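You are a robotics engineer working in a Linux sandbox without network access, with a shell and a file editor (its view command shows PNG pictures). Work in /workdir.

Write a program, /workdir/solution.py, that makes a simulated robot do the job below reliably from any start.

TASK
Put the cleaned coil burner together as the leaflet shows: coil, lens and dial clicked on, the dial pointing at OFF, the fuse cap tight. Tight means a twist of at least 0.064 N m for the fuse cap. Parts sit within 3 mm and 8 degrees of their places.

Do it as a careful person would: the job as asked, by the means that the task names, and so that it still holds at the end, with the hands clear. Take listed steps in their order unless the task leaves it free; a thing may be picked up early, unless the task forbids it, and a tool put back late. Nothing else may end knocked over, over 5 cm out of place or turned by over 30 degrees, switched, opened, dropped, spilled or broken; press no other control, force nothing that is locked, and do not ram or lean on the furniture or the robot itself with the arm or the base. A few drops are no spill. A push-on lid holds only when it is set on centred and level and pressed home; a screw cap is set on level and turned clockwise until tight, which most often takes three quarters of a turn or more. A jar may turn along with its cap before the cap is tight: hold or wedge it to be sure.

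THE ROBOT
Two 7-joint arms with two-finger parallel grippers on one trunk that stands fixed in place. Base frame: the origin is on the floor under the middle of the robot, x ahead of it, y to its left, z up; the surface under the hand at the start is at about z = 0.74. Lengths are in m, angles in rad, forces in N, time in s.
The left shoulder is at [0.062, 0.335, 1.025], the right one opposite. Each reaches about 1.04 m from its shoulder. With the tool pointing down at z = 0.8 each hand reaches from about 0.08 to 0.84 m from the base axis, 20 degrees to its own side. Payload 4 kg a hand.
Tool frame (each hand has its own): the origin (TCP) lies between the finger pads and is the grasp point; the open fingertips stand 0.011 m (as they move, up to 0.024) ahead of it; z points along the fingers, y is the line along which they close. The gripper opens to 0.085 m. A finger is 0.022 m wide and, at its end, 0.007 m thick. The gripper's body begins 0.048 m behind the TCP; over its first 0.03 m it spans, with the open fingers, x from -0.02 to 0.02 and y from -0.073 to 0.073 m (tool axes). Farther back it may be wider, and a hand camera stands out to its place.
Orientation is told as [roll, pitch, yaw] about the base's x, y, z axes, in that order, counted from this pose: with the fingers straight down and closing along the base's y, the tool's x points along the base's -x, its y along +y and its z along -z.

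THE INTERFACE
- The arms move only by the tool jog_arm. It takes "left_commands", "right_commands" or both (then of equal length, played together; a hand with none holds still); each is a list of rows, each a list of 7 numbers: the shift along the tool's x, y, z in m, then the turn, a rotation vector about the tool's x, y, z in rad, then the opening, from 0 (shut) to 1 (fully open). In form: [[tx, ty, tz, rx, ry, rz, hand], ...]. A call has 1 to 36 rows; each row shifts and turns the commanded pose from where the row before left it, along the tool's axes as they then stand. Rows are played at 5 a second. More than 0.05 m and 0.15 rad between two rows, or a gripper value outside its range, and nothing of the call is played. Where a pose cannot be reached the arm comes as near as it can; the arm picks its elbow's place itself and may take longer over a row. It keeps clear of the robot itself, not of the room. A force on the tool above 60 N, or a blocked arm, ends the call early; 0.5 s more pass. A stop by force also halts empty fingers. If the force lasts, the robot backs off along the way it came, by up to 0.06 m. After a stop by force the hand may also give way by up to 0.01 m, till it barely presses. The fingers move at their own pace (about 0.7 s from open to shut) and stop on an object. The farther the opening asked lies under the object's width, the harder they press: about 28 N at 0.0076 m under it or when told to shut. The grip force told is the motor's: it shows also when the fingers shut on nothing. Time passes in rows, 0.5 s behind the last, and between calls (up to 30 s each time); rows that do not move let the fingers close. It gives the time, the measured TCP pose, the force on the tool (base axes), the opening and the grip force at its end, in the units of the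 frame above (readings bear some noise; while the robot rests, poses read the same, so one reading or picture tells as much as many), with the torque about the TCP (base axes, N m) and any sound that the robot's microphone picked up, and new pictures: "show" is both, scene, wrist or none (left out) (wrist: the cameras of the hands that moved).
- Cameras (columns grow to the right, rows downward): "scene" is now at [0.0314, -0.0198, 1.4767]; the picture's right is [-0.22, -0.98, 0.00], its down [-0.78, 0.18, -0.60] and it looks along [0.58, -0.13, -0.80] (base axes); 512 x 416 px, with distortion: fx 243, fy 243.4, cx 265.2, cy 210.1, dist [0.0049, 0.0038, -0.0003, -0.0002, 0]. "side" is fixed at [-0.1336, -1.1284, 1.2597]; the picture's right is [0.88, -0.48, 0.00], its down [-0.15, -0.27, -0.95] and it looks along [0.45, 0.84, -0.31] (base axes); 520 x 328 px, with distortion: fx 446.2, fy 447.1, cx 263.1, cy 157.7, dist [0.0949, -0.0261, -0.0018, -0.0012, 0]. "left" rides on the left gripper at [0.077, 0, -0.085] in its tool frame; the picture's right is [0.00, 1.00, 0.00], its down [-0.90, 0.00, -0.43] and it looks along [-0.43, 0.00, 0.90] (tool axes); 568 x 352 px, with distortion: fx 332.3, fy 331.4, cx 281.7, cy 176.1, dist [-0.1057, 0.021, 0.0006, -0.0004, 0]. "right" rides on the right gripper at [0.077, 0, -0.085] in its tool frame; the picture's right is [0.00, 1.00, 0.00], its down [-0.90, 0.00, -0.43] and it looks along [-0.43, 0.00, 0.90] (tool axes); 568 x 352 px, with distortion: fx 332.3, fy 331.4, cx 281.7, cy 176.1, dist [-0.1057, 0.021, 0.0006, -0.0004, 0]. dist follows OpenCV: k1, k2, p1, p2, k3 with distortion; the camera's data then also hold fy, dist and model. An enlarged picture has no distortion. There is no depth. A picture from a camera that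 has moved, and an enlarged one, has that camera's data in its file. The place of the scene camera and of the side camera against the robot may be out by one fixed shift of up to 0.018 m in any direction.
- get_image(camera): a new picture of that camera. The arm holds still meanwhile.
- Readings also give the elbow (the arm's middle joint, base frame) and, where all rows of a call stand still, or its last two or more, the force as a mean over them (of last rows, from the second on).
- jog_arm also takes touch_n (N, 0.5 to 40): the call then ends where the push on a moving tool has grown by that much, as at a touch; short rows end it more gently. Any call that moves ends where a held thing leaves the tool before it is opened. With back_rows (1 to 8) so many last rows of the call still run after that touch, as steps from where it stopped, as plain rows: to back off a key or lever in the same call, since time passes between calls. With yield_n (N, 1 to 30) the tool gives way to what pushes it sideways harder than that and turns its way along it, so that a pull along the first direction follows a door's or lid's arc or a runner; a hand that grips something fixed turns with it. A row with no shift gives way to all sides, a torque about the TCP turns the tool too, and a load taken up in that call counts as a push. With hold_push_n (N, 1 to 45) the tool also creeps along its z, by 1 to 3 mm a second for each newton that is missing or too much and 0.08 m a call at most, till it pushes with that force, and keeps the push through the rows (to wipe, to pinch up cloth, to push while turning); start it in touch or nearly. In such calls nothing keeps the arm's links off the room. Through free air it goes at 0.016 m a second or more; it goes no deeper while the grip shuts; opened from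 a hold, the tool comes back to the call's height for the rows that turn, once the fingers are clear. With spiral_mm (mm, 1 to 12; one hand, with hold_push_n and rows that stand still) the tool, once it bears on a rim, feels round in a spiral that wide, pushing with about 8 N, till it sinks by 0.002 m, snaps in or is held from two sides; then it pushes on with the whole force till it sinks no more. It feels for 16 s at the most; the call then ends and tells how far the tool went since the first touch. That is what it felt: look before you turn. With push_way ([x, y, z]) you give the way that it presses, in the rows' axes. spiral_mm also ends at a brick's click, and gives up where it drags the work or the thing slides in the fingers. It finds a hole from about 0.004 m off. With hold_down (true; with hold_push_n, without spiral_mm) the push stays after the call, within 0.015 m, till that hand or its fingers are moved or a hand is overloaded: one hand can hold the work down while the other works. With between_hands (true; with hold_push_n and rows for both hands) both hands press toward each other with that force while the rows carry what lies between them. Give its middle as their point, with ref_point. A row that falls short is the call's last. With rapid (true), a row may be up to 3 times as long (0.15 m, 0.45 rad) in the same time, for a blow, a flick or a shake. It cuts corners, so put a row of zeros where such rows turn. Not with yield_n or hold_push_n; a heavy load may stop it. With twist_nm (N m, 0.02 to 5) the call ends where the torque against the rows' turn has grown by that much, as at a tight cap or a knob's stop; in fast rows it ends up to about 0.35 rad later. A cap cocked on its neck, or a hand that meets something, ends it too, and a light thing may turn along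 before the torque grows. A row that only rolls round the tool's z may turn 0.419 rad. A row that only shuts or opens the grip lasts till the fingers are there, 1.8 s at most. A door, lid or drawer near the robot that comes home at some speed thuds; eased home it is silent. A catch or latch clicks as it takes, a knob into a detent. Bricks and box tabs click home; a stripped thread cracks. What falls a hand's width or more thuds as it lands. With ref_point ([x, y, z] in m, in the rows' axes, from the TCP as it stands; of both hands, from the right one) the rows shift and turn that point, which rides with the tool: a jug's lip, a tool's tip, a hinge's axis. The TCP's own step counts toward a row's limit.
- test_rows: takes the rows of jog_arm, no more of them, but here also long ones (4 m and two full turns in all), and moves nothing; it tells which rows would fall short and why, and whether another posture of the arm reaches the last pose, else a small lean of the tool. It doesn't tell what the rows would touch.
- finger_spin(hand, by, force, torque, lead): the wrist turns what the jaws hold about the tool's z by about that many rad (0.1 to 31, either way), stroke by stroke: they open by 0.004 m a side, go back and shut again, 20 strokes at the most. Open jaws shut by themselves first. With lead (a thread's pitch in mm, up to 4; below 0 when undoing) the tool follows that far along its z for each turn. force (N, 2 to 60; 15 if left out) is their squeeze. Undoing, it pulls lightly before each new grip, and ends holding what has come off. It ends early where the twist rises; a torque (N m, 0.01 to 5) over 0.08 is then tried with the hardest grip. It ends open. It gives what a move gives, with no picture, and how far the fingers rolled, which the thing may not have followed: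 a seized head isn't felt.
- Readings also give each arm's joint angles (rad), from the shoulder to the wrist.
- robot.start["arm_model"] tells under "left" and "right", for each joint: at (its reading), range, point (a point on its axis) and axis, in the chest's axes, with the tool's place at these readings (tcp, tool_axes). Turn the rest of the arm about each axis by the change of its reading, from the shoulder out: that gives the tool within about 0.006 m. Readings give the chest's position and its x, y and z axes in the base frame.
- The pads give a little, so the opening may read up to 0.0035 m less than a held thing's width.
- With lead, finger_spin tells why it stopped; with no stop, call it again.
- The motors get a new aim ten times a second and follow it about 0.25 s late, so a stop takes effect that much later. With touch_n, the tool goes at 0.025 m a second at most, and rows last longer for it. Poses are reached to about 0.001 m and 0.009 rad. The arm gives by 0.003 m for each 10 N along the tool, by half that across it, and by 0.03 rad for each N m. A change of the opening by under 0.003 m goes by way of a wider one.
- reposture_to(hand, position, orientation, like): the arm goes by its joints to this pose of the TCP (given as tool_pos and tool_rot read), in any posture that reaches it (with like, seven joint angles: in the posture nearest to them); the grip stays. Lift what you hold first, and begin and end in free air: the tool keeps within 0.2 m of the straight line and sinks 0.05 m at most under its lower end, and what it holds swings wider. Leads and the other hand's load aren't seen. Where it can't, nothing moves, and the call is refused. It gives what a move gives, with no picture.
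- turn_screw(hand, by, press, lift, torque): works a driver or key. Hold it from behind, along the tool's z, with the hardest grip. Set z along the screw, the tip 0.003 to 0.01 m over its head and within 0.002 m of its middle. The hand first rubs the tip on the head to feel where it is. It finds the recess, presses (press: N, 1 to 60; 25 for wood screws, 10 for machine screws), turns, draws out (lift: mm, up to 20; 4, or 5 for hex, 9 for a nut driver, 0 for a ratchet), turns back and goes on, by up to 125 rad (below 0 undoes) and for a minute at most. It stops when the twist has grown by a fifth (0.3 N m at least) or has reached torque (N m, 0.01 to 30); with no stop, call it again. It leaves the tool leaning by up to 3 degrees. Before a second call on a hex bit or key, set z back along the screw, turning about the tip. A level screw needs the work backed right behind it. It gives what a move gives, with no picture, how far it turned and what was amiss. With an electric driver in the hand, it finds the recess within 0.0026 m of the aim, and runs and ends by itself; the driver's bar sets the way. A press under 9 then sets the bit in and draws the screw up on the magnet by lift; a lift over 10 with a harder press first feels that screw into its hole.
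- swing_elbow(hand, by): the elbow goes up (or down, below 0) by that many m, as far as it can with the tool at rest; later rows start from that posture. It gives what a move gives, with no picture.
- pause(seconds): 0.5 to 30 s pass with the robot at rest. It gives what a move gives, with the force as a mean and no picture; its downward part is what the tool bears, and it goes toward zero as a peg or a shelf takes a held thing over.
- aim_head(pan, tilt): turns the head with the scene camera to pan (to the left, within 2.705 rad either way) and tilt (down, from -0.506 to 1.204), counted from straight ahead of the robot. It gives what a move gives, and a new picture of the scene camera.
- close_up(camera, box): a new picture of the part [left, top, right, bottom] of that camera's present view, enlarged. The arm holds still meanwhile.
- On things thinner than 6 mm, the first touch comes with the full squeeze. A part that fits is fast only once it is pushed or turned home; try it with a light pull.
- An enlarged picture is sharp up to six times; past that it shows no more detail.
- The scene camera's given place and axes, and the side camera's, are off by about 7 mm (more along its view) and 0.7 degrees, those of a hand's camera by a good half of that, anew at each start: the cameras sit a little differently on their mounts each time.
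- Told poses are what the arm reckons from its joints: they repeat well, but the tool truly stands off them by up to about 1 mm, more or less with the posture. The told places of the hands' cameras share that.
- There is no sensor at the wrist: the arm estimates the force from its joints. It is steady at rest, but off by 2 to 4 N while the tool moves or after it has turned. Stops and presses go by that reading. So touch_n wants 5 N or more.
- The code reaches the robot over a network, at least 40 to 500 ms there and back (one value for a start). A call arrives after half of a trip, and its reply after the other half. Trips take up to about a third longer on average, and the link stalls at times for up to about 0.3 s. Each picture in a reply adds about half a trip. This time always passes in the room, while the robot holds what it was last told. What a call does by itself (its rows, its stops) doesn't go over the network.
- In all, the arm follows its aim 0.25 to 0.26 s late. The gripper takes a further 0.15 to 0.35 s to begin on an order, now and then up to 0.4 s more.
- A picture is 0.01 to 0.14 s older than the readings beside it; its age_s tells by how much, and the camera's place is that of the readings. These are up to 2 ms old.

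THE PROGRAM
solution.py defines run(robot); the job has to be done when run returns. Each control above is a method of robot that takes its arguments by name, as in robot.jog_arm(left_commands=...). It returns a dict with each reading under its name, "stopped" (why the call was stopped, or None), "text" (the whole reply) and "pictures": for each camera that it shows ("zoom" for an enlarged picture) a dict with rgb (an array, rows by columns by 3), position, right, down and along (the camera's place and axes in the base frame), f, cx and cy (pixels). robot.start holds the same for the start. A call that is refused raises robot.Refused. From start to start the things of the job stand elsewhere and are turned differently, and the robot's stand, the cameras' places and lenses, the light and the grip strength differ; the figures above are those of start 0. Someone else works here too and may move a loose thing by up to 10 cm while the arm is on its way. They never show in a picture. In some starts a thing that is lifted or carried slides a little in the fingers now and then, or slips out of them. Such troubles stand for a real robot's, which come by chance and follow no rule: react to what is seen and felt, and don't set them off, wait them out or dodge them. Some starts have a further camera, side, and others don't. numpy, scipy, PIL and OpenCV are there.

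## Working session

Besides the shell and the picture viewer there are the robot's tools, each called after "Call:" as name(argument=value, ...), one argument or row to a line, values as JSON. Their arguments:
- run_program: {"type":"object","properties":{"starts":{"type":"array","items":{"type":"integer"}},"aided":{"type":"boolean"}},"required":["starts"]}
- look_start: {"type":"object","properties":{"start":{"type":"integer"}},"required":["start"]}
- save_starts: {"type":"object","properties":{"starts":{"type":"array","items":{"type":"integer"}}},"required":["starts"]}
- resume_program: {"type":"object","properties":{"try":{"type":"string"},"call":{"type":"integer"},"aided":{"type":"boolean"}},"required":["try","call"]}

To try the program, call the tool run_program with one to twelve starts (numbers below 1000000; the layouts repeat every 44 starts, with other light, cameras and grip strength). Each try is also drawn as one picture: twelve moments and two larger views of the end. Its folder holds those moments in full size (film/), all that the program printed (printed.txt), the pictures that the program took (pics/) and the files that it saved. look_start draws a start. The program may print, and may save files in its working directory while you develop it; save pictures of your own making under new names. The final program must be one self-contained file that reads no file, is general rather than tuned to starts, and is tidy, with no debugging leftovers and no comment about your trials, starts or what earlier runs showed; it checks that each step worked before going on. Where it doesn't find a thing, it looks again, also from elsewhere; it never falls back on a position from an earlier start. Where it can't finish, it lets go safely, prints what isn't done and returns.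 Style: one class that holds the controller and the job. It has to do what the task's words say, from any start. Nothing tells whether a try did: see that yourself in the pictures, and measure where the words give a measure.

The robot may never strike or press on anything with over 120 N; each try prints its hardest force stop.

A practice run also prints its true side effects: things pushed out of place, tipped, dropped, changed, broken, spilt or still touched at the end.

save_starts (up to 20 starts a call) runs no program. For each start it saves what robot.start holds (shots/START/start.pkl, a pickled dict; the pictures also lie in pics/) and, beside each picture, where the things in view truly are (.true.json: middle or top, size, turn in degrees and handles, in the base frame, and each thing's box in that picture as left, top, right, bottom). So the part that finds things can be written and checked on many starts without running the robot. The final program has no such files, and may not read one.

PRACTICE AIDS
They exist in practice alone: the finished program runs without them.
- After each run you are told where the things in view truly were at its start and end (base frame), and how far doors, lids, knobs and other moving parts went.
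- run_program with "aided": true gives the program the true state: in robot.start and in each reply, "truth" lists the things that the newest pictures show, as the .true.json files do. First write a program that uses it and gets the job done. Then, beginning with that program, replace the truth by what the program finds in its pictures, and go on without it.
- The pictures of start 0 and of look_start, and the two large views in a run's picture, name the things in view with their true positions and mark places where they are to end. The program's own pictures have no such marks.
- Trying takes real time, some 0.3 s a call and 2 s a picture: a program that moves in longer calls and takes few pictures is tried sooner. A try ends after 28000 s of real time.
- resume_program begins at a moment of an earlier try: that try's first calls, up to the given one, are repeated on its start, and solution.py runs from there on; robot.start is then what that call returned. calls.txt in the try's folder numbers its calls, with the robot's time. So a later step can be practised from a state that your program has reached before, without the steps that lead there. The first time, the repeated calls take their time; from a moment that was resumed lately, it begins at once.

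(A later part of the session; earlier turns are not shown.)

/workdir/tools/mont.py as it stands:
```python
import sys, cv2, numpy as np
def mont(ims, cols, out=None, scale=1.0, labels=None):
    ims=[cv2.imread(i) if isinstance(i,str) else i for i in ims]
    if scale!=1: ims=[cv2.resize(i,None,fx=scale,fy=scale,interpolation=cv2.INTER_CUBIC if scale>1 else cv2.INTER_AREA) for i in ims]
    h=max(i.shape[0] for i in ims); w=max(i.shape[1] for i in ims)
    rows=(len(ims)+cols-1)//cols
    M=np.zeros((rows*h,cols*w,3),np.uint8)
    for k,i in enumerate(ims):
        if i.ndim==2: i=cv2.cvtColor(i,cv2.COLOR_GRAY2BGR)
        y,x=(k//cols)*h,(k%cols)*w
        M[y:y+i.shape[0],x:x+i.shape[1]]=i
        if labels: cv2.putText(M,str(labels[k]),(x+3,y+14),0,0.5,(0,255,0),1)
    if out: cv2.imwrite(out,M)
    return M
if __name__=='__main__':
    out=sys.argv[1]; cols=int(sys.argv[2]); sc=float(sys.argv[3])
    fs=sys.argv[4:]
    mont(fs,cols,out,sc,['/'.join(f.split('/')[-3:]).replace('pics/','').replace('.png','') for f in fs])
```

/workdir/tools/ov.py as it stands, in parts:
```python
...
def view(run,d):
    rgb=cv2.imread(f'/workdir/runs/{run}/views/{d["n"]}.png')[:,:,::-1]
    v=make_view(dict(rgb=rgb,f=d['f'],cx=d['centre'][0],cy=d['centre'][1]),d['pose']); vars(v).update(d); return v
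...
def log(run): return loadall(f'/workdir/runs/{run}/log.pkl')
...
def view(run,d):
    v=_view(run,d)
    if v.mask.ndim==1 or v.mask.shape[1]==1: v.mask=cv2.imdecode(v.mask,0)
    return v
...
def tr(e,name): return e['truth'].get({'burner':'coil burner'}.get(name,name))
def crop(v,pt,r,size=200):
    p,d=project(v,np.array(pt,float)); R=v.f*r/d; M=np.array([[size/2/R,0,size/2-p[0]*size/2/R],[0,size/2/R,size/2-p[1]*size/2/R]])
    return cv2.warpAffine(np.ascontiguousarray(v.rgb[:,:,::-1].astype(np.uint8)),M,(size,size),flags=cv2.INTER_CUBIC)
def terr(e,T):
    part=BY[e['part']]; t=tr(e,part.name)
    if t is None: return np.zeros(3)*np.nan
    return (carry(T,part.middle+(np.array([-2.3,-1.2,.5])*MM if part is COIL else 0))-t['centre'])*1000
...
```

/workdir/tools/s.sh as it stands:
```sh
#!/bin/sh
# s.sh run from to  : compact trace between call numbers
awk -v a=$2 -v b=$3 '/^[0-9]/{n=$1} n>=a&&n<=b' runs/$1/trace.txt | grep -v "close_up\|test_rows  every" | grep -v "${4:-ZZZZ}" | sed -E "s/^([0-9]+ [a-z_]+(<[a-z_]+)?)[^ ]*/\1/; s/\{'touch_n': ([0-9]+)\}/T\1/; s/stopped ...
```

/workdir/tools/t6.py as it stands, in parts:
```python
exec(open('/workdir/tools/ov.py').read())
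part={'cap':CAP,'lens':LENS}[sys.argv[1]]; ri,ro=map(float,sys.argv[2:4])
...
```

Call:
run_program(
  starts=[14,16,2,5,7],
  aided=true,
)

```text
start 14: the program ran to its end; ended at 498 s after 283 calls; force stops 0; side effects: none; picture: runs/013_start14/film.png
truly, at the start (base frame, m): drip bowl middle [0.341, 0.236, 0.759], turned -44.0 degrees; trim ring middle [0.521, 0.254, 0.755], turned -90.0 degrees; fuse middle [0.331, -0.081, 0.766], turned -90.0 degrees; crumb tray middle [0.406, -0.178, 0.762], turned -90.0 degrees; heating coil middle [0.531, -0.171, 0.76], turned 27.0 degrees; heat dial middle [0.333, 0.054, 0.76], turned -35.0 degrees; lamp lens middle [0.299, 0.126, 0.757], turned -55.0 degrees; fuse cap middle [0.255, 0.04, 0.751], turned 86.0 degrees; yellow shaker middle [0.661, 0.339, 0.766], turned -90.0 degrees; white cruet middle [0.666, 0.269, 0.778], turned -50.0 degrees; coil burner middle [0.502, 0.054, 0.784], turned -90.0 degrees; green teacup middle [0.674, 0.189, 0.773], turned -90.0 degrees; blue napkin middle [0.594, 0.504, 0.761], its own corners [[0.541, 0.618, 0.741], [0.585, 0.514, 0.741], [0.635, 0.408, 0.741], [0.639, 0.56, 0.742]], 21% lying open; bamboo board middle [0.451, 0.054, 0.752], turned -90.0 degrees; dinner tray middle [0.394, 0.534, 0.749], turned -90.0 degrees; sesame tin middle [0.556, -0.31, 0.759], turned -82.0 degrees
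truly, at the end (base frame, m): drip bowl middle [0.527, 0.053, 0.787], turned -67.0 degrees; trim ring middle [0.526, 0.055, 0.805], turned -113.0 degrees; fuse middle [0.331, -0.081, 0.766], turned -90.0 degrees; crumb tray middle [0.406, -0.178, 0.762], turned -90.0 degrees; heating coil middle [0.531, -0.171, 0.76], turned 27.0 degrees; heat dial middle [0.333, 0.054, 0.76], turned -35.0 degrees; lamp lens middle [0.299, 0.126, 0.757], turned -55.0 degrees; fuse cap middle [0.363, 0.225, 0.762], turned -4.0 degrees; mirin flask middle [0.391, -0.355, 0.756], turned -94.0 degrees; tamari flask middle [0.316, -0.355, 0.756], turned -87.0 degrees; starch packet middle [0.471, -0.353, 0.758], turned -85.0 degrees; dinner tray middle [0.394, 0.534, 0.749], turned -90.0 degrees; brown carton left bottom flap middle [0.336, -0.525, 0.748], turned to 0.0 degrees (shut 90.0, open 0.0); brown carton left wall middle [0.416, -0.525, 0.748], turned to 2.0 degrees (shut 90.0, open 0.0); ginger tin middle [0.561, -0.39, 0.76], turned -102.0 degrees; brown carton front bottom flap middle [0.332, -0.555, 0.742], turned to 0.0 degrees (shut 90.0, open 0.0)
truly, parts that move: brown carton left bottom flap turns from 90 (shut) to 0 (open) degrees: 0 at the start, 0 to 0 on the way, 0 at the end; brown carton left wall turns from 90 (shut) to 0 (open) degrees: 2 at the start, 2 to 2 on the way, 2 at the end; brown carton front bottom flap turns from 90 (shut) to 0 (open) degrees: 0 at the start, 0 to 0 on the way, 0 at the end
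Stopped: no way was found to fit the fuse cap.
Not fitted: heating coil, crumb tray, heat dial, lamp lens, fuse, fuse cap.

start 16: the program ran to its end; ended at 483 s after 384 calls; force stops 0; side effects: none; picture: runs/013_start16/film.png
truly, at the start (base frame, m): drip bowl middle [0.257, 0.156, 0.759], turned 97.0 degrees; trim ring middle [0.459, 0.192, 0.755], turned 83.0 degrees; fuse middle [0.281, -0.181, 0.766], turned -90.0 degrees; crumb tray middle [0.344, -0.276, 0.762], turned 87.0 degrees; heating coil middle [0.488, -0.265, 0.76], turned 68.0 degrees; heat dial middle [0.213, -0.005, 0.75], turned -44.0 degrees; lamp lens middle [0.385, 0.064, 0.757], turned 117.0 degrees; fuse cap middle [0.198, -0.063, 0.751], turned 94.0 degrees; sesame tin middle [0.506, -0.41, 0.759], turned -82.0 degrees; starch packet middle [0.421, -0.453, 0.758], turned -85.0 degrees; coil burner middle [0.452, -0.046, 0.784], turned -90.0 degrees; mirin flask middle [0.341, -0.455, 0.756], turned -94.0 degrees; white cruet middle [0.616, 0.169, 0.778], turned -50.0 degrees; ginger tin middle [0.511, -0.49, 0.76], turned -102.0 degrees; green teacup middle [0.624, 0.089, 0.773], turned -90.0 degrees; yellow shaker middle [0.611, 0.239, 0.766], turned -90.0 degrees
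truly, at the end (base frame, m): drip bowl middle [0.477, -0.046, 0.787], turned 96.0 degrees; trim ring middle [0.476, -0.046, 0.805], turned 60.0 degrees; fuse middle [0.281, -0.181, 0.766], turned -90.0 degrees; crumb tray middle [0.344, -0.276, 0.762], turned 87.0 degrees; heating coil middle [0.488, -0.266, 0.76], turned 68.0 degrees; heat dial middle [0.213, -0.005, 0.75], turned -44.0 degrees; lamp lens middle [0.385, 0.064, 0.757], turned 117.0 degrees; fuse cap middle [0.313, 0.125, 0.761], turned 115.0 degrees; mirin flask middle [0.341, -0.455, 0.756], turned -94.0 degrees; starch packet middle [0.421, -0.453, 0.758], turned -85.0 degrees; dinner tray middle [0.344, 0.434, 0.749], turned -90.0 degrees; tamari flask middle [0.266, -0.455, 0.756], turned -87.0 degrees; sesame tin middle [0.506, -0.41, 0.759], turned -82.0 degrees; ginger tin middle [0.511, -0.49, 0.76], turned -102.0 degrees; blue napkin middle [0.544, 0.404, 0.761], its own corners [[0.491, 0.518, 0.741], [0.535, 0.414, 0.741], [0.585, 0.308, 0.741], [0.589, 0.46, 0.742]], 21% lying open; brown carton left wall middle [0.366, -0.625, 0.748], turned to 2.0 degrees (shut 90.0, open 0.0)
truly, parts that move: brown carton left wall turns from 90 (shut) to 0 (open) degrees: 2 at the start, 2 to 2 on the way, 2 at the end
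Stopped: no way was found to fit the fuse cap.
Not fitted: heating coil, crumb tray, heat dial, lamp lens, fuse, fuse cap.

start 2: the program ran to its end; ended at 278 s after 157 calls; force stops 0; side effects: none; picture: runs/013_start2/film.png
truly, at the start (base frame, m): drip bowl middle [0.28, 0.126, 0.759], turned -22.0 degrees; trim ring middle [0.471, 0.154, 0.755], turned -90.0 degrees; fuse middle [0.281, -0.181, 0.766], turned -90.0 degrees; crumb tray middle [0.295, -0.287, 0.762], turned -146.0 degrees; heating coil middle [0.476, -0.214, 0.76], turned -16.0 degrees; heat dial middle [0.269, -0.031, 0.76], turned 65.0 degrees; lamp lens middle [0.239, 0.015, 0.757], turned 144.0 degrees; fuse cap middle [0.263, -0.142, 0.763], turned -48.0 degrees; sesame tin middle [0.506, -0.41, 0.759], turned -82.0 degrees; starch packet middle [0.421, -0.453, 0.758], turned -85.0 degrees; mirin flask middle [0.341, -0.455, 0.756], turned -94.0 degrees; ginger tin middle [0.511, -0.49, 0.76], turned -102.0 degrees; coil burner middle [0.452, -0.046, 0.784], turned -90.0 degrees; tamari flask middle [0.266, -0.455, 0.756], turned -87.0 degrees; white cruet middle [0.616, 0.169, 0.778], turned -50.0 degrees; green teacup middle [0.624, 0.089, 0.773], turned -90.0 degrees
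truly, at the end (base frame, m): drip bowl middle [0.476, -0.046, 0.787], turned -22.0 degrees; trim ring middle [0.477, -0.046, 0.805], turned -114.0 degrees; fuse middle [0.281, -0.181, 0.766], turned -90.0 degrees; crumb tray middle [0.476, -0.079, 0.773], turned -90.0 degrees; heating coil middle [0.474, -0.047, 0.808], turned -90.0 degrees; heat dial middle [0.269, -0.031, 0.76], turned 65.0 degrees; lamp lens middle [0.239, 0.015, 0.757], turned 144.0 degrees; fuse cap middle [0.263, -0.142, 0.763], turned -48.0 degrees; mirin flask middle [0.341, -0.455, 0.756], turned -94.0 degrees; starch packet middle [0.421, -0.453, 0.758], turned -85.0 degrees; dinner tray middle [0.344, 0.434, 0.749], turned -90.0 degrees; tamari flask middle [0.266, -0.455, 0.756], turned -87.0 degrees; sesame tin middle [0.506, -0.41, 0.759], turned -82.0 degrees; blue napkin middle [0.544, 0.404, 0.761], its own corners [[0.491, 0.518, 0.741], [0.535, 0.414, 0.741], [0.585, 0.308, 0.741], [0.589, 0.46, 0.742]], 21% lying open; ginger tin middle [0.511, -0.49, 0.76], turned -102.0 degrees; brown carton left wall middle [0.366, -0.625, 0.748], turned to 2.0 degrees (shut 90.0, open 0.0)
truly, parts that move: brown carton left wall turns from 90 (shut) to 0 (open) degrees: 2 at the start, 2 to 2 on the way, 2 at the end; brown carton left bottom flap turns from 90 (shut) to 0 (open) degrees: 0 at the start, 0 to 0 on the way, 0 at the end; brown carton left top flap turns from 90 (shut) to 0 (open) degrees: 0 at the start, 0 to 0 on the way, 0 at the end
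Not fitted: heat dial, lamp lens, fuse, fuse cap.

start 5: the program ran to its end; ended at 318 s after 161 calls; force stops 0; side effects: none; picture: runs/013_start5/film.png
truly, at the start (base frame, m): drip bowl middle [0.339, 0.155, 0.759], turned -92.0 degrees; trim ring middle [0.521, 0.104, 0.755], turned -90.0 degrees; fuse middle [0.331, -0.231, 0.766], turned -90.0 degrees; crumb tray middle [0.34, -0.362, 0.762], turned -70.0 degrees; heating coil middle [0.519, -0.338, 0.76], turned 71.0 degrees; heat dial middle [0.289, -0.124, 0.76], turned -93.0 degrees; lamp lens middle [0.294, -0.033, 0.757], turned -15.0 degrees; fuse cap middle [0.353, -0.198, 0.763], turned -117.0 degrees; coil burner middle [0.502, -0.096, 0.784], turned -90.0 degrees; bamboo board middle [0.451, -0.096, 0.752], turned -90.0 degrees; white cruet middle [0.666, 0.119, 0.778], turned -50.0 degrees; green teacup middle [0.674, 0.039, 0.773], turned -90.0 degrees; yellow shaker middle [0.661, 0.189, 0.766], turned -90.0 degrees; mirin flask middle [0.391, -0.505, 0.756], turned -94.0 degrees; starch packet middle [0.471, -0.503, 0.758], turned -85.0 degrees; sesame tin middle [0.556, -0.46, 0.759], turned -82.0 degrees
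truly, at the end (base frame, m): drip bowl middle [0.527, -0.097, 0.787], turned -92.0 degrees; trim ring middle [0.526, -0.096, 0.805], turned -112.0 degrees; crumb tray middle [0.34, -0.362, 0.762], turned -70.0 degrees; heating coil middle [0.519, -0.338, 0.76], turned 71.0 degrees; heat dial middle [0.425, -0.096, 0.811], turned -90.0 degrees; lamp lens middle [0.425, -0.042, 0.808], turned -38.0 degrees; fuse cap middle [0.353, -0.198, 0.763], turned -117.0 degrees; dinner tray middle [0.394, 0.384, 0.749], turned -90.0 degrees; mirin flask middle [0.391, -0.505, 0.756], turned -94.0 degrees; tamari flask middle [0.316, -0.505, 0.756], turned -87.0 degrees; starch packet middle [0.471, -0.503, 0.758], turned -85.0 degrees; sesame tin middle [0.556, -0.46, 0.759], turned -82.0 degrees; blue napkin middle [0.594, 0.354, 0.761], its own corners [[0.541, 0.468, 0.741], [0.585, 0.364, 0.741], [0.635, 0.258, 0.741], [0.639, 0.41, 0.742]], 21% lying open; ginger tin middle [0.561, -0.54, 0.76], turned -102.0 degrees; coil burner middle [0.502, -0.096, 0.784], turned -90.0 degrees; brown carton left bottom flap middle [0.336, -0.675, 0.748], turned to 0.0 degrees (shut 90.0, open 0.0)
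truly, parts that move: brown carton left bottom flap turns from 90 (shut) to 0 (open) degrees: 0 at the start, 0 to 0 on the way, 0 at the end
The heat dial: a pose was out of the arm's reach.
The lamp lens: a pose was out of the arm's reach.
Not fitted: heating coil, crumb tray, fuse, fuse cap.

start 7: the program ran to its end; ended at 405 s after 204 calls; force stops 0; side effects: none; picture: runs/013_start7/film.png
truly, at the start (base frame, m): drip bowl middle [0.432, 0.266, 0.759], turned -18.0 degrees; trim ring middle [0.621, 0.254, 0.755], turned -90.0 degrees; fuse middle [0.431, -0.081, 0.766], turned -90.0 degrees; crumb tray middle [0.476, -0.214, 0.762], turned -22.0 degrees; heating coil middle [0.661, -0.173, 0.76], turned -117.0 degrees; heat dial middle [0.452, 0.057, 0.76], turned 37.0 degrees; lamp lens middle [0.424, 0.153, 0.757], turned 14.0 degrees; fuse cap middle [0.417, -0.004, 0.763], turned -15.0 degrees; tamari flask middle [0.416, -0.355, 0.756], turned -87.0 degrees; mirin flask middle [0.491, -0.355, 0.756], turned -94.0 degrees; coil burner middle [0.602, 0.054, 0.784], turned -90.0 degrees; dinner tray middle [0.494, 0.534, 0.749], turned -90.0 degrees; starch packet middle [0.571, -0.353, 0.758], turned -85.0 degrees; bamboo board middle [0.551, 0.054, 0.752], turned -90.0 degrees; sesame tin middle [0.656, -0.31, 0.759], turned -82.0 degrees; white cruet middle [0.766, 0.269, 0.778], turned -50.0 degrees
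truly, at the end (base frame, m): drip bowl middle [0.432, 0.266, 0.759], turned -18.0 degrees; trim ring middle [0.621, 0.254, 0.755], turned -90.0 degrees; fuse middle [0.525, 0.0, 0.816], turned -64.0 degrees; crumb tray middle [0.476, -0.214, 0.762], turned -22.0 degrees; heating coil middle [0.661, -0.173, 0.76], turned -117.0 degrees; heat dial middle [0.452, 0.057, 0.76], turned 37.0 degrees; lamp lens middle [0.424, 0.153, 0.757], turned 14.0 degrees; fuse cap middle [0.417, -0.004, 0.763], turned -15.0 degrees; tamari flask middle [0.416, -0.355, 0.756], turned -87.0 degrees; mirin flask middle [0.491, -0.355, 0.756], turned -94.0 degrees; brown carton left bottom flap middle [0.436, -0.525, 0.748], turned to 0.0 degrees (shut 90.0, open 0.0); dinner tray middle [0.494, 0.534, 0.749], turned -90.0 degrees; starch packet middle [0.571, -0.353, 0.758], turned -85.0 degrees; brown carton front bottom flap middle [0.432, -0.555, 0.742], turned to 0.0 degrees (shut 90.0, open 0.0); brown carton left wall middle [0.516, -0.525, 0.748], turned to 2.0 degrees (shut 90.0, open 0.0); brown carton middle [0.516, -0.555, 0.742], turned -90.0 degrees
truly, parts that move: brown carton left bottom flap turns from 90 (shut) to 0 (open) degrees: 0 at the start, 0 to 0 on the way, 0 at the end; brown carton front bottom flap turns from 90 (shut) to 0 (open) degrees: 0 at the start, 0 to 0 on the way, 0 at the end; brown carton left wall turns from 90 (shut) to 0 (open) degrees: 2 at the start, 2 to 2 on the way, 2 at the end; brown carton left top flap turns from 90 (shut) to 0 (open) degrees: 0 at the start, 0 to 0 on the way, 0 at the end; brown carton front top flap turns from 90 (shut) to 0 (open) degrees: 0 at the start, 0 to 0 on the way, 0 at the end
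The fuse: dropped on purpose.
The fuse: it no longer lies where it was seen.
The fuse: it no longer lies where it was seen.
Not fitted: drip bowl, trim ring, heating coil, crumb tray, heat dial, lamp lens, fuse cap.
```

```bash
cd /workdir && for s in 14 16; do echo == $s; grep -E "^  (REC|HOVER|PLAN|PRINT|FINAL|CRASH)|TRUTH fuse cap" runs/013_start$s/trace.txt | grep -i "cap\|PRINT\|FINAL" | cut -c1-150 | head -34; done
```

```text
== 14
  REC 87 fuse cap [241.3 40.4 751.0 h-93.9 t90.0] 0.97 err(-0.2 -0.5 -0.1 t90) 0.7s
  PLAN fuse cap left cost 1.78 seat False yaw -0.07 tilt 0.00 yaw 2.68 tilt 0.00 5.2s
  HOVER 92 fuse cap 1.00 t90 err(-1.0 -0.1 -0.0 t90)
  PLAN fuse cap left cost 1.71 seat False yaw -0.07 tilt 0.00 yaw 0.72 tilt 0.00 14.2s
  HOVER 99 fuse cap 1.00 t90 err(-0.8 0.0 -0.1 t90)
      TRUTH fuse cap [0.364, 0.224, 0.854] 130.0 90 [0.839, 0.868]
      TRUTH fuse cap [0.363, 0.224, 0.77] 130.0 90 [0.756, 0.785]
      TRUTH fuse cap [0.363, 0.224, 0.761] 130.0 90 [0.747, 0.776]
  REC 111 fuse cap [353.9 215.0 761.0 h-49.0 t90.0] 0.97 err(0.2 -0.2 -0.0 t90) 0.3s
  PLAN fuse cap left cost 1.57 seat False yaw 0.71 tilt 0.00 yaw 2.68 tilt 0.00 7.2s
  HOVER 117 fuse cap 1.00 t90 err(-0.7 -0.7 -0.0 t90)
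  PLAN fuse cap left cost 1.52 seat False yaw 0.72 tilt 0.00 yaw 0.72 tilt 0.00 10.5s
  HOVER 123 fuse cap 1.00 t90 err(-0.9 -0.9 -0.0 t90)
      TRUTH fuse cap [0.363, 0.226, 0.854] 131.0 90 [0.84, 0.868]
      TRUTH fuse cap [0.362, 0.225, 0.769] 131.0 90 [0.755, 0.783]
      TRUTH fuse cap [0.363, 0.225, 0.761] 131.0 90 [0.747, 0.775]
  REC 135 fuse cap [352.8 216.1 761.0 h-48.4 t90.0] 0.95 err(-0.0 0.0 -0.0 t90) 0.3s
  PLAN fuse cap left cost 1.57 seat False yaw 0.73 tilt 0.00 yaw 2.69 tilt 0.00 6.4s
  HOVER 141 fuse cap 0.98 t90 err(0.2 0.4 -0.0 t90)
      TRUTH fuse cap [0.363, 0.224, 0.854] -116.0 90 [0.839, 0.868]
      TRUTH fuse cap [0.362, 0.225, 0.769] -116.0 90 [0.755, 0.783]
      TRUTH fuse cap [0.362, 0.225, 0.762] -116.0 90 [0.747, 0.776]
  REC 154 fuse cap [350.2 230.9 761.1 h63.8 t90.0] 0.92 err(0.3 -0.0 0.0 t90) 0.3s
  PLAN fuse cap left cost 1.57 seat False yaw 2.68 tilt 0.00 yaw 1.51 tilt 0.00 9.4s
  HOVER 162 fuse cap 1.00 t90 err(0.2 0.3 -0.0 t90)
      TRUTH fuse cap [0.363, 0.225, 0.853] 177.0 90 [0.839, 0.867]
      TRUTH fuse cap [0.363, 0.224, 0.769] 177.0 90 [0.755, 0.783]
      TRUTH fuse cap [0.363, 0.225, 0.761] 177.0 90 [0.747, 0.775]
  REC 174 fuse cap [363.8 238.0 761.0 h-3.9 t90.0] 1.00 err(0.0 -0.5 0.0 t90) 0.3s
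  PLAN fuse cap left cost 1.52 seat False yaw 1.50 tilt 0.00 yaw 1.50 tilt 0.00 7.3s
  HOVER 180 fuse cap 1.00 t90 err(-0.2 -0.4 0.1 t90)
      TRUTH fuse cap [0.363, 0.225, 0.854] 175.0 90 [0.841, 0.868]
      TRUTH fuse cap [0.363, 0.225, 0.769] 175.0 90 [0.756, 0.782]
      TRUTH fuse cap [0.363, 0.224, 0.762] 175.0 90 [0.748, 0.775]
== 16
  REC 83 fuse cap [184.8 -63.9 750.9 h94.1 t90.0] 0.95 err(0.3 0.0 -0.2 t90) 0.3s
  PLAN fuse cap left cost 1.74 seat False yaw 0.07 tilt 0.00 yaw 0.46 tilt 0.00 3.4s
  HOVER 88 fuse cap 1.00 t90 err(-1.0 0.2 -0.3 t90)
  PLAN fuse cap left cost 1.71 seat False yaw 0.06 tilt 0.00 yaw 0.46 tilt 0.00 10.2s
  HOVER 94 fuse cap 1.00 t90 err(-1.2 0.3 -0.2 t90)
      TRUTH fuse cap [0.313, 0.125, 0.854] 117.0 90 [0.838, 0.87]
      TRUTH fuse cap [0.313, 0.124, 0.769] 117.0 90 [0.752, 0.785]
      TRUTH fuse cap [0.314, 0.124, 0.761] 117.0 90 [0.745, 0.778]
  REC 106 fuse cap [302.6 118.1 760.8 h-63.4 t90.0] 0.92 err(0.7 0.1 -0.2 t90) 0.3s
  PLAN fuse cap left cost 1.53 seat False yaw 0.46 tilt 0.00 yaw 0.46 tilt 0.00 14.0s
  HOVER 116 fuse cap 1.00 t90 err(-0.6 -0.2 -0.3 t90)
  PLAN fuse cap left cost 1.52 seat False yaw 0.46 tilt 0.00 yaw 0.46 tilt 0.00 32.6s
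  HOVER 125 fuse cap 1.00 t90 err(-0.4 -0.2 -0.2 t90)
      TRUTH fuse cap [0.313, 0.125, 0.853] 116.0 90 [0.837, 0.869]
      TRUTH fuse cap [0.313, 0.124, 0.769] 116.0 90 [0.753, 0.786]
      TRUTH fuse cap [0.313, 0.124, 0.761] 116.0 90 [0.745, 0.778]
  REC 137 fuse cap [301.7 118.2 760.8 h-63.9 t90.0] 0.92 err(0.9 0.1 -0.2 t90) 0.5s
  PLAN fuse cap left cost 1.53 seat False yaw 0.46 tilt 0.00 yaw 0.46 tilt 0.00 11.5s
  HOVER 147 fuse cap 1.00 t90 err(-0.2 -0.2 -0.3 t90)
  PLAN fuse cap left cost 1.52 seat False yaw 0.46 tilt 0.00 yaw 0.46 tilt 0.00 28.3s
  HOVER 156 fuse cap 1.00 t90 err(-0.3 -0.3 -0.3 t90)
      TRUTH fuse cap [0.313, 0.124, 0.853] 116.0 90 [0.837, 0.869]
      TRUTH fuse cap [0.313, 0.124, 0.77] 116.0 90 [0.753, 0.786]
      TRUTH fuse cap [0.313, 0.124, 0.761] 116.0 90 [0.745, 0.778]
  REC 168 fuse cap [301.8 118.0 760.8 h-63.9 t90.0] 0.95 err(0.9 -0.1 -0.2 t90) 0.3s
  PLAN fuse cap left cost 1.53 seat False yaw 0.46 tilt 0.00 yaw 0.46 tilt 0.00 12.4s
  HOVER 178 fuse cap 1.00 t90 err(-0.1 -0.2 -0.2 t90)
  PLAN fuse cap left cost 1.52 seat False yaw 0.45 tilt 0.00 yaw 0.45 tilt 0.00 25.3s
  HOVER 187 fuse cap 1.00 t90 err(-0.1 -0.4 -0.3 t90)
      TRUTH fuse cap [0.313, 0.124, 0.853] 116.0 90 [0.837, 0.869]
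      TRUTH fuse cap [0.313, 0.124, 0.769] 116.0 90 [0.753, 0.786]
      TRUTH fuse cap [0.313, 0.124, 0.761] 116.0 90 [0.745, 0.777]
  REC 199 fuse cap [301.9 117.3 760.9 h-63.9 t90.0] 0.92 err(1.1 -0.8 -0.2 t90) 0.3s
  PLAN fuse cap left cost 1.53 seat False yaw 0.46 tilt 0.00 yaw 0.46 tilt 0.00 16.6s
```

```bash
cd /workdir && Q=1 W=330 tools/s.sh 013_start14 85 92;  Q=1 W=330 tools/s.sh 013_start14 153 160; Q=1 W=330 tools/s.sh 013_start16 104 124 | grep -v "advance\|pick"
```

```text
85 look_at<inspect t154.8 l [230.1,22.3,963.3] [0.002,0.004,0.682] F [-0.6,0.3,-3.3] o 0.085 0.1 q [-0.7,1.9,0.2,1.0,1.2,0.28]  
  CAND fuse cap 0.48 err(-3.7 -3.1 10.0 t90) 0.07 err(82.5 13.4 12.0 t90)
  REC 87 fuse cap [241.3 40.4 751.0 h-93.9 t90.0] 0.97 err(-0.2 -0.5 -0.1 t90) 0.7s
  PLAN fuse cap left cost 1.78 seat False yaw -0.07 tilt 0.00 yaw 2.68 tilt 0.00 5.2s
89 pick<try_to_fit t161.9 l [251.7,39.9,824.1] [0.002,0.0,-0.063] F [-1.0,-0.5,-3.8] o 0.0339 0.0 q [-0.7,2.1,0.6,0.6,1.6,0.23]  
90 advance<pick t164.1 l [253.2,39.5,797.2] [0.0,-0.002,-0.061] F [0.2,-1.2,1.2] o 0.0339 0.0 q [-0.6,2.1,0.6,0.6,1.6,0.21] T11 
91 pick<try_to_fit t165.4 l [252.1,39.6,796.0] [0.0,-0.002,-0.072] F [0.0,-1.1,1.2] o 0.0339 0.1 q [-0.6,2.1,0.6,0.6,1.6,0.21]  
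  HOVER 92 fuse cap 1.00 t90 err(-1.0 -0.1 -0.0 t90)
  CAND fuse cap 0.51 err(1.5 -0.9 0.0 t90) 0.08 err(147.0 76.9 -0.1 t90) 0.04 err(-54.6 144.5 0.1 t90)
  REC 154 fuse cap [350.2 230.9 761.1 h63.8 t90.0] 0.92 err(0.3 -0.0 0.0 t90) 0.3s
155 can_pass<plan test_rows  right hand would fall short: row 6,7,8,9,10,11,12 (row 6: the arm would meet the other arm; short by 0.094 m and 0.0 rad; another posture of the arm reaches the last pose)
156 can_pass<plan test_rows  right hand would fall short: row 4,5,6,7,8,9,10,11 (row 4: the arm would meet the other arm; short by 0.015 m and 0.052 rad; another posture of the arm reaches the last pose)
157 can_pass<plan test_rows  right hand would fall short: row 4,5,6,7,8,9,10 (row 4: the arm would meet the other arm; short by 0.15 m and 0.559 rad; another posture of the arm reaches the last pose)
  PLAN fuse cap left cost 1.57 seat False yaw 2.68 tilt 0.00 yaw 1.51 tilt 0.00 9.4s
159 pick<try_to_fit t280.0 l [363.7,223.9,824.0] [0.0,-0.002,2.683] F [1.2,-1.2,-1.0] o 0.0335 0.1 q [-0.1,2.2,0.1,0.5,0.0,0.29]  
160 advance<pick t281.8 l [365.1,223.9,807.1] [0.0,0.0,2.683] F [0.9,0.4,2.0] o 0.0335 0.0 q [-0.1,2.2,0.1,0.4,0.0,0.28] T11 
104 look_at<inspect t171.1 l [300.3,102.3,959.6] [0.005,0.009,0.998] F [1.9,3.5,-0.4] o 0.0848 0.0 q [-0.8,2.0,0.2,1.0,1.2,0.33]  
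  CAND fuse cap 0.54 err(0.8 -1.3 -0.2 t90) 0.04 err(-92.6 -1.3 -0.3 t90) 0.04 err(-91.3 -46.1 -0.3 t90)
  REC 106 fuse cap [302.6 118.1 760.8 h-63.4 t90.0] 0.92 err(0.7 0.1 -0.2 t90) 0.3s
107 can_pass<plan test_rows  right hand would fall short: row 10,11,12 (row 10: the arm would meet the other arm; short by 0.0 m and 0.506 rad; another posture of the arm reaches the last pose)
108 can_pass<plan test_rows  right hand would fall short: row 10,11,12 (row 10: the arm would meet the other arm; short by 0.0 m and 0.454 rad; another posture of the arm reaches the last pose)
109 can_pass<plan test_rows  right hand would fall short: row 3,4,5,6,9,10,11 (row 3: the arm would meet the other arm; short by 0.122 m and 0.332 rad; another posture of the arm reaches the last pose)
110 can_pass<plan test_rows  right hand would fall short: row 3,4,5,6,8,9,10 (row 3: the arm would meet the other arm; short by 0.122 m and 0.332 rad; another posture of the arm reaches the last pose)
111 can_pass<plan test_rows  right hand would fall short: row 3,4,5,6,7,8,9,10 (row 3: the arm would meet the other arm; short by 0.143 m and 0.384 rad; another posture of the arm reaches the last pose)
  PLAN fuse cap left cost 1.53 seat False yaw 0.46 tilt 0.00 yaw 0.46 tilt 0.00 14.0s
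  HOVER 116 fuse cap 1.00 t90 err(-0.6 -0.2 -0.3 t90)
117 can_pass<plan test_rows  right hand would fall short: row 4,5,6,7,8,9,10,11,12,13,14,15,16,17 (row 4: the arm would meet the other arm; short by 0.054 m and 0.175 rad; another posture of the arm reaches the last pose)
118 can_pass<plan test_rows  right hand would fall short: row 4,5,6,7,8,9,10,11,12,13,14,15,16,17 (row 4: the arm would meet the other arm; short by 0.054 m and 0.175 rad; no clear posture reaches the last pose from here; it does with the tool turned by [-0.087,-0.244,0.0] rad about the base axes)
119 can_pass<plan test_rows  right hand would fall short: row 4,5,6,7,8,9,10,11,12,13,14,15,16,17 (row 4: the arm would meet the other arm; short by 0.109 m and 0.332 rad; another posture of the arm reaches the last pose)
120 can_pass<plan test_rows  right hand would fall short: row 4,5,6,7,8,9,10,11,12,13,14,15,16 (row 4: the arm would meet the other arm; short by 0.109 m and 0.332 rad; no clear posture reaches the last pose from here; it does with the tool turned by [-0.087,-0.244,0.0] rad about the base axes)
  PLAN fuse cap left cost 1.52 seat False yaw 0.46 tilt 0.00 yaw 0.46 tilt 0.00 32.6s
```

```bash
cd /workdir && grep -E "^  (REC|HOVER|PLAN|PRINT|FINAL|CRASH|GRIP|LOWERED|CAND|SITS)|TRUTH fuse " runs/013_start7/trace.txt | grep -i "fuse \|PRINT\|FINAL" | cut -c1-170 | head -70; grep -E "^  (PLAN|PUSH|GRIP|SITS|FINAL|LOWERED)" runs/013_start2/trace.txt | cut -c1-200 | tail -17; grep "out of reach" runs/013_start5/trace.txt | cut -c1-420
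```

```text
  CAND fuse 0.39 err(-5.3 -5.4 -0.7 t0) 0.34 err(153.7 -281.4 -13.9 t0) 0.32 err(69.6 -282.5 -13.7 t0)
  CAND fuse cap 0.73 err(-6.7 -2.4 -0.2 t0) 0.18 err(323.3 426.3 -0.2 t0) 0.09 err(2.5 445.8 -2.2 t0)
  CAND fuse 0.40 err(-1.0 0.1 -0.7 t0) 0.24 err(93.2 144.7 36.1 t0) 0.21 err(98.9 96.5 36.5 t0)
  REC 40 fuse [430.7 -81.3 749.3 h1.2 t0.0] 0.83 err(-0.3 -0.3 -0.7 t0) 0.4s
  PLAN fuse right cost 0.00 seat True yaw -1.16 tilt 0.00 yaw -1.18 tilt 0.00 1.1s
  HOVER 45 fuse 0.89 t0 err(-0.0 -0.4 -0.7 t0)
      TRUTH fuse [0.466, -0.02, 0.796] -94.0 26 [0.78, 0.812]
      TRUTH fuse [0.468, -0.038, 0.753] -170.0 90 [0.75, 0.757]
  PRINT The fuse: dropped on purpose.
  CAND fuse 0.33 err(56.2 79.8 50.0 t90) 0.30 err(57.4 105.6 50.0 t90) 0.29 err(52.0 41.7 63.2 t90)
  REC 59 fuse [525.5 57.0 799.7 h3.4 t90.0] 0.56 err(58.5 79.0 46.7 t90) 0.7s
  REC 60 fuse [525.8 83.2 804.2 h-3.3 t90.0] 0.54 err(56.8 105.2 51.2 t90) 1.6s
  REC 61 fuse [533.4 0.9 802.4 h-2.5 t27.5] 0.46 err(58.1 39.9 63.6 t90) 1.9s
  CAND fuse 0.30 err(62.9 111.3 63.2 t90) 0.28 err(58.5 79.8 50.3 t90) 0.19 err(51.4 55.2 50.4 t90)
  REC 64 fuse [527.7 83.6 805.1 h-4.1 t90.0] 0.47 err(58.5 105.7 52.1 t90) 1.7s
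  REC 65 fuse [525.5 56.5 804.0 h5.2 t77.1] 0.45 err(58.9 79.0 54.6 t90) 0.6s
  REC 66 fuse [528.4 31.0 814.8 h-0.0 t90.0] 0.46 err(60.4 53.0 61.8 t90) 0.8s
  CAND fuse 0.35 err(115.5 -323.2 -0.0 t90) 0.33 err(-4.4 -2.9 0.3 t90) 0.32 err(31.4 -325.5 0.3 t90)
  CAND fuse 0.32 err(22.8 -312.3 13.2 t90) 0.30 err(187.5 -262.2 13.2 t90) 0.24 err(202.1 -282.3 0.3 t90)
  REC 77 fuse [472.3 -368.5 731.8 h-3.5 t90.0] 0.56 err(5.2 -314.5 -21.2 t90) 0.7s
  REC 78 fuse [658.4 -295.7 745.5 h10.6 t86.4] 0.46 err(193.6 -273.3 -6.5 t90) 0.8s
  REC 79 fuse [662.4 -301.5 733.7 h10.4 t90.5] 0.46 err(197.2 -279.3 -19.5 t90) 0.5s
  CAND fuse 0.31 err(56.6 105.1 50.0 t90) 0.30 err(56.6 79.3 50.0 t90) 0.26 err(51.5 41.2 63.2 t90)
  REC 82 fuse [521.5 82.4 812.7 h-3.3 t90.0] 0.55 err(52.6 104.4 59.7 t90) 1.8s
  REC 83 fuse [531.1 54.6 802.1 h-82.3 t90.0] 0.56 err(47.2 90.5 49.1 t90) 1.6s
  REC 84 fuse [530.8 -7.7 800.1 h3.7 t28.6] 0.46 err(57.1 35.4 61.1 t90) 3.2s
  CAND fuse 0.32 err(22.7 -312.5 13.2 t90) 0.30 err(-52.5 -317.9 13.2 t90) 0.24 err(53.7 -217.9 0.2 t90)
  REC 87 fuse [485.3 -367.3 734.8 h-8.7 t98.9] 0.59 err(19.2 -313.6 -20.7 t90) 1.0s
  REC 88 fuse [403.2 -369.9 744.0 h-8.9 t90.0] 0.48 err(-62.3 -316.1 -9.0 t90) 1.2s
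  REC 89 fuse [504.4 -256.7 743.1 h59.1 t90.0] 0.52 err(50.1 -226.9 -9.9 t90) 0.6s
  CAND fuse 0.31 err(24.6 -313.7 13.2 t90) 0.28 err(-52.8 -287.5 13.2 t90) 0.27 err(-59.4 -318.4 -0.0 t90)
  REC 92 fuse [502.3 -367.1 770.2 h31.9 t90.0] 0.53 err(25.9 -315.5 17.2 t90) 0.8s
  REC 93 fuse [389.2 -321.5 753.4 h-86.0 t90.0] 0.55 err(-62.8 -282.3 0.4 t90) 0.8s
  REC 94 fuse [407.1 -380.2 747.4 h-1.1 t87.4] 0.51 err(-60.6 -326.2 -4.9 t90) 0.7s
  CAND fuse 0.26 err(190.4 -293.5 0.3 t90) 0.24 err(207.9 -107.6 0.4 t90) 0.24 err(182.3 -163.3 13.2 t90)
  REC 97 fuse [642.5 -326.0 753.4 h79.2 t90.0] 0.44 err(190.3 -291.0 0.4 t90) 0.9s
  REC 98 fuse [668.9 -161.6 753.4 h-27.3 t90.0] 0.59 err(208.3 -109.3 0.4 t90) 0.8s
  REC 99 fuse [638.9 -216.5 753.4 h-24.8 t90.0] 0.52 err(177.6 -163.9 0.4 t90) 1.7s
  CAND fuse 0.28 err(0.3 -0.2 0.3 t90) 0.22 err(53.9 71.0 63.2 t90) 0.22 err(54.9 42.1 63.2 t90)
  REC 102 fuse [465.6 -25.7 743.3 h10.3 t90.0] 0.70 err(0.4 -3.4 -9.7 t90) 1.1s
  PLAN fuse right cost 2.80 seat True yaw 1.75 tilt 0.15 yaw 2.56 tilt 1.42 5.8s
  HOVER 107 fuse 0.39 t90 err(-0.6 3.4 -9.7 t90)
  PRINT The fuse: it no longer lies where it was seen.
  CAND fuse 0.28 err(55.6 104.5 49.0 t90) 0.27 err(49.8 30.9 62.3 t90) 0.27 err(-0.7 1.3 -0.7 t90)
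  REC 117 fuse [529.1 59.4 804.4 h-76.1 t90.0] 0.46 err(45.5 93.5 51.4 t90) 1.2s
  REC 118 fuse [536.5 11.7 797.0 h-63.9 t90.0] 0.43 err(54.1 42.7 44.0 t90) 1.4s
  REC 119 fuse [465.2 -19.7 747.0 h12.2 t94.4] 0.75 err(0.3 2.7 -7.3 t90) 1.3s
  PLAN fuse left cost 4.99 seat False yaw 1.77 tilt 0.00 yaw 1.77 tilt 0.00 23.3s
  HOVER 129 fuse 0.75 t90 err(-1.2 0.2 -0.7 t90)
  PRINT The fuse: it no longer lies where it was seen.
  CAND fuse 0.29 err(55.4 104.7 48.9 t90) 0.26 err(50.7 31.6 62.1 t90) 0.23 err(58.8 57.7 49.3 t90)
  REC 137 fuse [533.2 65.2 796.8 h-79.7 t90.0] 0.48 err(49.4 100.3 43.8 t90) 0.9s
  REC 138 fuse [504.4 -19.5 814.7 h-1.6 t17.4] 0.44 err(39.9 21.8 77.0 t90) 1.3s
  REC 139 fuse [537.9 8.2 802.6 h-78.5 t90.0] 0.42 err(54.2 43.0 49.6 t90) 0.9s
  CAND fuse 0.27 err(56.5 55.4 49.1 t90) 0.21 err(63.5 103.5 62.1 t90) 0.19 err(47.2 127.0 49.0 t90)
  REC 142 fuse [526.1 33.9 797.1 h-10.3 t80.4] 0.45 err(55.8 56.3 46.8 t90) 1.1s
  REC 143 fuse [526.7 83.2 798.4 h-6.7 t83.6] 0.46 err(57.2 105.4 47.1 t90) 1.1s
  REC 144 fuse [527.3 97.0 813.0 h0.3 t90.0] 0.43 err(59.4 119.0 60.0 t90) 1.0s
  CAND fuse 0.34 err(116.7 -324.4 -1.1 t90) 0.31 err(32.6 -325.5 -0.9 t90) 0.29 err(56.0 104.5 48.9 t90)
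  CAND fuse 0.31 err(21.8 -312.4 12.1 t90) 0.30 err(187.6 -263.3 12.1 t90) 0.25 err(202.1 -282.3 -0.8 t90)
  REC 155 fuse [472.0 -368.1 732.7 h-3.5 t90.0] 0.57 err(4.9 -314.2 -20.3 t90) 0.9s
  REC 156 fuse [660.0 -289.5 745.6 h6.5 t87.6] 0.56 err(193.9 -267.4 -6.7 t90) 0.9s
  REC 157 fuse [660.4 -299.7 740.9 h7.5 t82.0] 0.42 err(194.9 -277.4 -9.9 t90) 1.6s
  CAND fuse 0.33 err(22.8 -312.5 12.1 t90) 0.31 err(-54.6 -288.5 12.1 t90) 0.30 err(-62.3 -309.1 -1.1 t90)
  REC 160 fuse [485.2 -367.2 734.6 h-8.9 t99.1] 0.58 err(19.2 -313.6 -21.0 t90) 1.5s
  REC 161 fuse [404.3 -311.6 769.6 h3.1 t90.0] 0.56 err(-62.8 -289.6 16.6 t90) 1.6s
  REC 162 fuse [400.7 -329.2 742.9 h4.9 t84.7] 0.57 err(-66.0 -307.1 -8.6 t90) 1.0s
  CAND fuse 0.32 err(52.7 96.9 62.1 t90) 0.30 err(53.8 42.4 62.1 t90) 0.29 err(58.3 76.4 48.9 t90)
  REC 165 fuse [521.0 60.9 791.4 h-1.7 t6.4] 0.42 err(53.6 97.2 54.3 t90) 1.1s
  REC 166 fuse [518.3 16.8 817.7 h-0.5 t0.0] 0.44 err(50.3 54.8 80.7 t90) 0.8s
  SITS 80 trim ring True 0.89 [0.8 -0.5 -0.3 h-0.0 t0.1] seat err(-1.9 -0.0 0.4 t0)
  PLAN heating coil right cost 0.07 seat True yaw 2.85 tilt 0.00 yaw 1.57 tilt 0.00 1.2s
  GRIP 94 heating coil 0.71/0.71 [-0.2, -0.0, -0.3, 0.4, 1.8, -3.7] err(-0.3 -0.8 0.4 t0 h-0)
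  GRIP 98 heating coil 0.68/0.68 [-0.0, 0.0, -0.0, 0.0, -0.3, -2.3] err(-0.2 -1.2 -0.3 t0 h1)
  LOWERED heating coil [23.6 -0.0 48.4 h0.3 t0.2] snap True
  SITS 105 heating coil True 0.89 [0.1 0.1 0.0 h-0.1 t0.3] seat err(-0.1 -1.0 -0.2 t0 h-0)
  PLAN crumb tray right cost 2.11 seat False yaw -2.55 tilt 0.45 yaw -1.57 tilt 0.45 1.4s
  GRIP 118 crumb tray 0.70/0.70 [-0.3, 0.0, -0.1, -0.5, 4.5, 3.2] err(0.3 -0.4 -0.0 t0 h-0)
  PLAN crumb tray right cost 0.01 seat True yaw -1.57 tilt 0.00 yaw -1.57 tilt 0.00 1.9s
  GRIP 135 crumb tray 0.87/0.87 [0.0, -0.0, 0.3, -0.5, 3.6, -1.6] err(0.6 0.2 -0.5 t0 h-0)
  GRIP 138 crumb tray 0.89/0.89 [-0.0, -0.0, -0.1, 0.1, -1.2, 0.1] err(0.1 -0.6 -0.5 t1 h-0)
  PUSH 24 ok True slid [ 0.24 -0.11 -0.  ] 0.54 [24.0 -188.3 13.1 h-0.1 t0.5] err(0.3 -0.1 -0.3 t1 h-0)
  PUSH 33 ok True slid [ 0.02 -0.19  0.  ] 0.52 [24.1 -154.7 13.5 h-0.1 t0.5] err(0.4 -0.5 0.1 t1 h-0)
  PUSH 35 ok True slid [0.22 0.15 0.  ] 0.55 [24.0 -119.0 14.1 h-0.1 t0.5] err(0.3 0.2 -0.3 t1 h-0)
  PUSH 31 ok True slid [-0.03  0.27 -0.  ] 0.53 [23.9 -90.6 14.3 h-0.1 t0.7] err(0.3 -0.3 -0.3 t1 h-0)
  SITS 155 crumb tray True 1.00 [-0.1 -0.3 -0.2 h-0.1 t0.3] seat err(-0.1 0.4 0.2 t0 h-0)
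  FINAL bowl(0.0 0.0 0.5 t0) ring(-1.0 0.0 0.5 t0) coil(-0.3 -1.2 -0.2 t0 h0) tray(0.0 -0.0 0.2 t0 h0) dial(106.0 -15.0 50.6 t0 h-155) lens(136.0 -7.0 50.3 t0) fuse(94.0 81.0 50.0 t0) cap(112.1 42.0 5
90 lower_on<try_to_fit<install t177.5 r [336.8, -123.3, 852.5] [-0.005, 0.628, -1.899] F [-1.4, -3.3, -0.7] o 0.0315 38.9 q [-1.2, 2.5, -0.8, -0.2, 1.9, -0.51]  ['right hand out of reach, approached as far as the arm can: row 21 (row 21: joint 4 at its end (1 is at the shoulder); short by 0.001 m and 0.122 rad)']
130 lower_on<try_to_fit<install t259.0 r [335.9, -83.6, 845.8] [-0.002, 0.646, -1.899] F [-2.3, -1.2, -0.2] o 0.0168 39.3 q [-0.9, 2.5, 0.1, -0.3, 0.9, -0.42]  ['right hand out of reach, approached as far as the arm can: row 19 (row 19: joint 4 at its end (1 is at the shoulder); short by 0.0 m and 0.14 rad)']
```

```bash
cd /workdir && grep -E "^  (REC|HOVER|PLAN|PRINT|FINAL|CRASH|GRIP|LOWERED|SITS)|TRUTH fuse \[" runs/013_start7/trace.txt | tail -22 | cut -c1-170; cat > /tmp/t.py <<'EOF'
exec(open('/workdir/tools/ov.py').read())
run='013_start7'; ims=[]
for e in log(run):
    if e['part']=='fuse' and e['kind'] in('rec','hover','grip') and np.abs(terr(e,e['out'][0])).max()<15:
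        v=view(run,e['view']); ims.append(cv2.putText(crop(v,tr(e,'fuse')['centre'],.022,280),str(v.n),(2,14),0,.5,(0,255,255)))
ims+=[ims[0]*0]*(-len(ims)%5)
cv2.imwrite('v/a.png',np.vstack([np.hstack(ims[i:i+5]) for i in range(0,len(ims),5)]))
EOF
python3 /tmp/t.py
```

```text
  REC 167 fuse [500.0 53.3 809.7 h-89.1 t90.0] 0.50 err(48.0 91.5 56.7 t90) 1.0s
  REC 170 fuse [490.6 -375.3 751.9 h-0.6 t90.0] 0.51 err(22.8 -321.3 -1.1 t90) 1.4s
  REC 171 fuse [388.3 -321.8 752.3 h-87.2 t90.0] 0.57 err(-63.7 -283.0 -0.7 t90) 1.1s
  REC 172 fuse [406.9 -378.6 749.2 h-0.9 t87.2] 0.52 err(-60.8 -324.6 -3.0 t90) 1.5s
  REC 175 fuse [641.0 -216.8 752.1 h-20.2 t90.0] 0.53 err(178.5 -163.7 -0.9 t90) 1.3s
  REC 176 fuse [647.4 -131.6 742.1 h67.2 t90.0] 0.57 err(194.2 -99.8 -10.9 t90) 1.4s
  REC 177 fuse [642.4 -326.3 752.2 h77.0 t90.0] 0.46 err(190.0 -291.9 -0.8 t90) 1.6s
  REC 180 fuse [464.6 -22.8 752.1 h10.5 t90.0] 0.83 err(-0.5 -0.5 -0.9 t90) 0.4s
  PLAN fuse right cost 1.16 seat True yaw 1.75 tilt 0.15 yaw 2.52 tilt 1.42 5.0s
  HOVER 185 fuse 0.68 t90 err(-0.4 0.8 -0.9 t90)
      TRUTH fuse [0.522, 0.001, 0.842] -69.0 1 [0.826, 0.858]
  GRIP 189 fuse 0.81/0.84 [-0.5, -0.2, -0.9, 0.1, 0.4, 7.3] err(-0.2 -0.4 -0.0 t1)
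      TRUTH fuse [0.524, 0.0, 0.845] -69.0 1 [0.829, 0.861]
      TRUTH fuse [0.524, 0.0, 0.838] -69.0 1 [0.822, 0.854]
  GRIP 194 fuse 0.82/0.82 [-0.0, -0.0, -0.0, 0.0, -1.0, 1.8] err(-0.2 -0.6 0.2 t1)
      TRUTH fuse [0.524, 0.0, 0.84] -69.0 1 [0.824, 0.856]
      TRUTH fuse [0.524, 0.0, 0.824] -69.0 1 [0.808, 0.84]
  LOWERED fuse [-77.2 -54.1 56.5 h44.5 t0.5] snap False
      TRUTH fuse [0.525, 0.0, 0.816] -64.0 0 [0.8, 0.832]
  SITS 202 fuse True 0.97 [0.2 -0.0 0.1 h0.1 t0.4] seat err(-1.2 0.3 0.4 t0)
  PRINT Not fitted: drip bowl, trim ring, heating coil, crumb tray, heat dial, lamp lens, fuse cap.
  FINAL bowl(194.0 -212.0 28.5 t0) ring(5.0 -200.0 50.5 t0) coil(-37.3 224.8 47.8 t0 h27) tray(150.0 235.0 11.2 t0 h-68) dial(73.0 -3.0 50.6 t0 h-127) lens(101.0 -45.0 50
```

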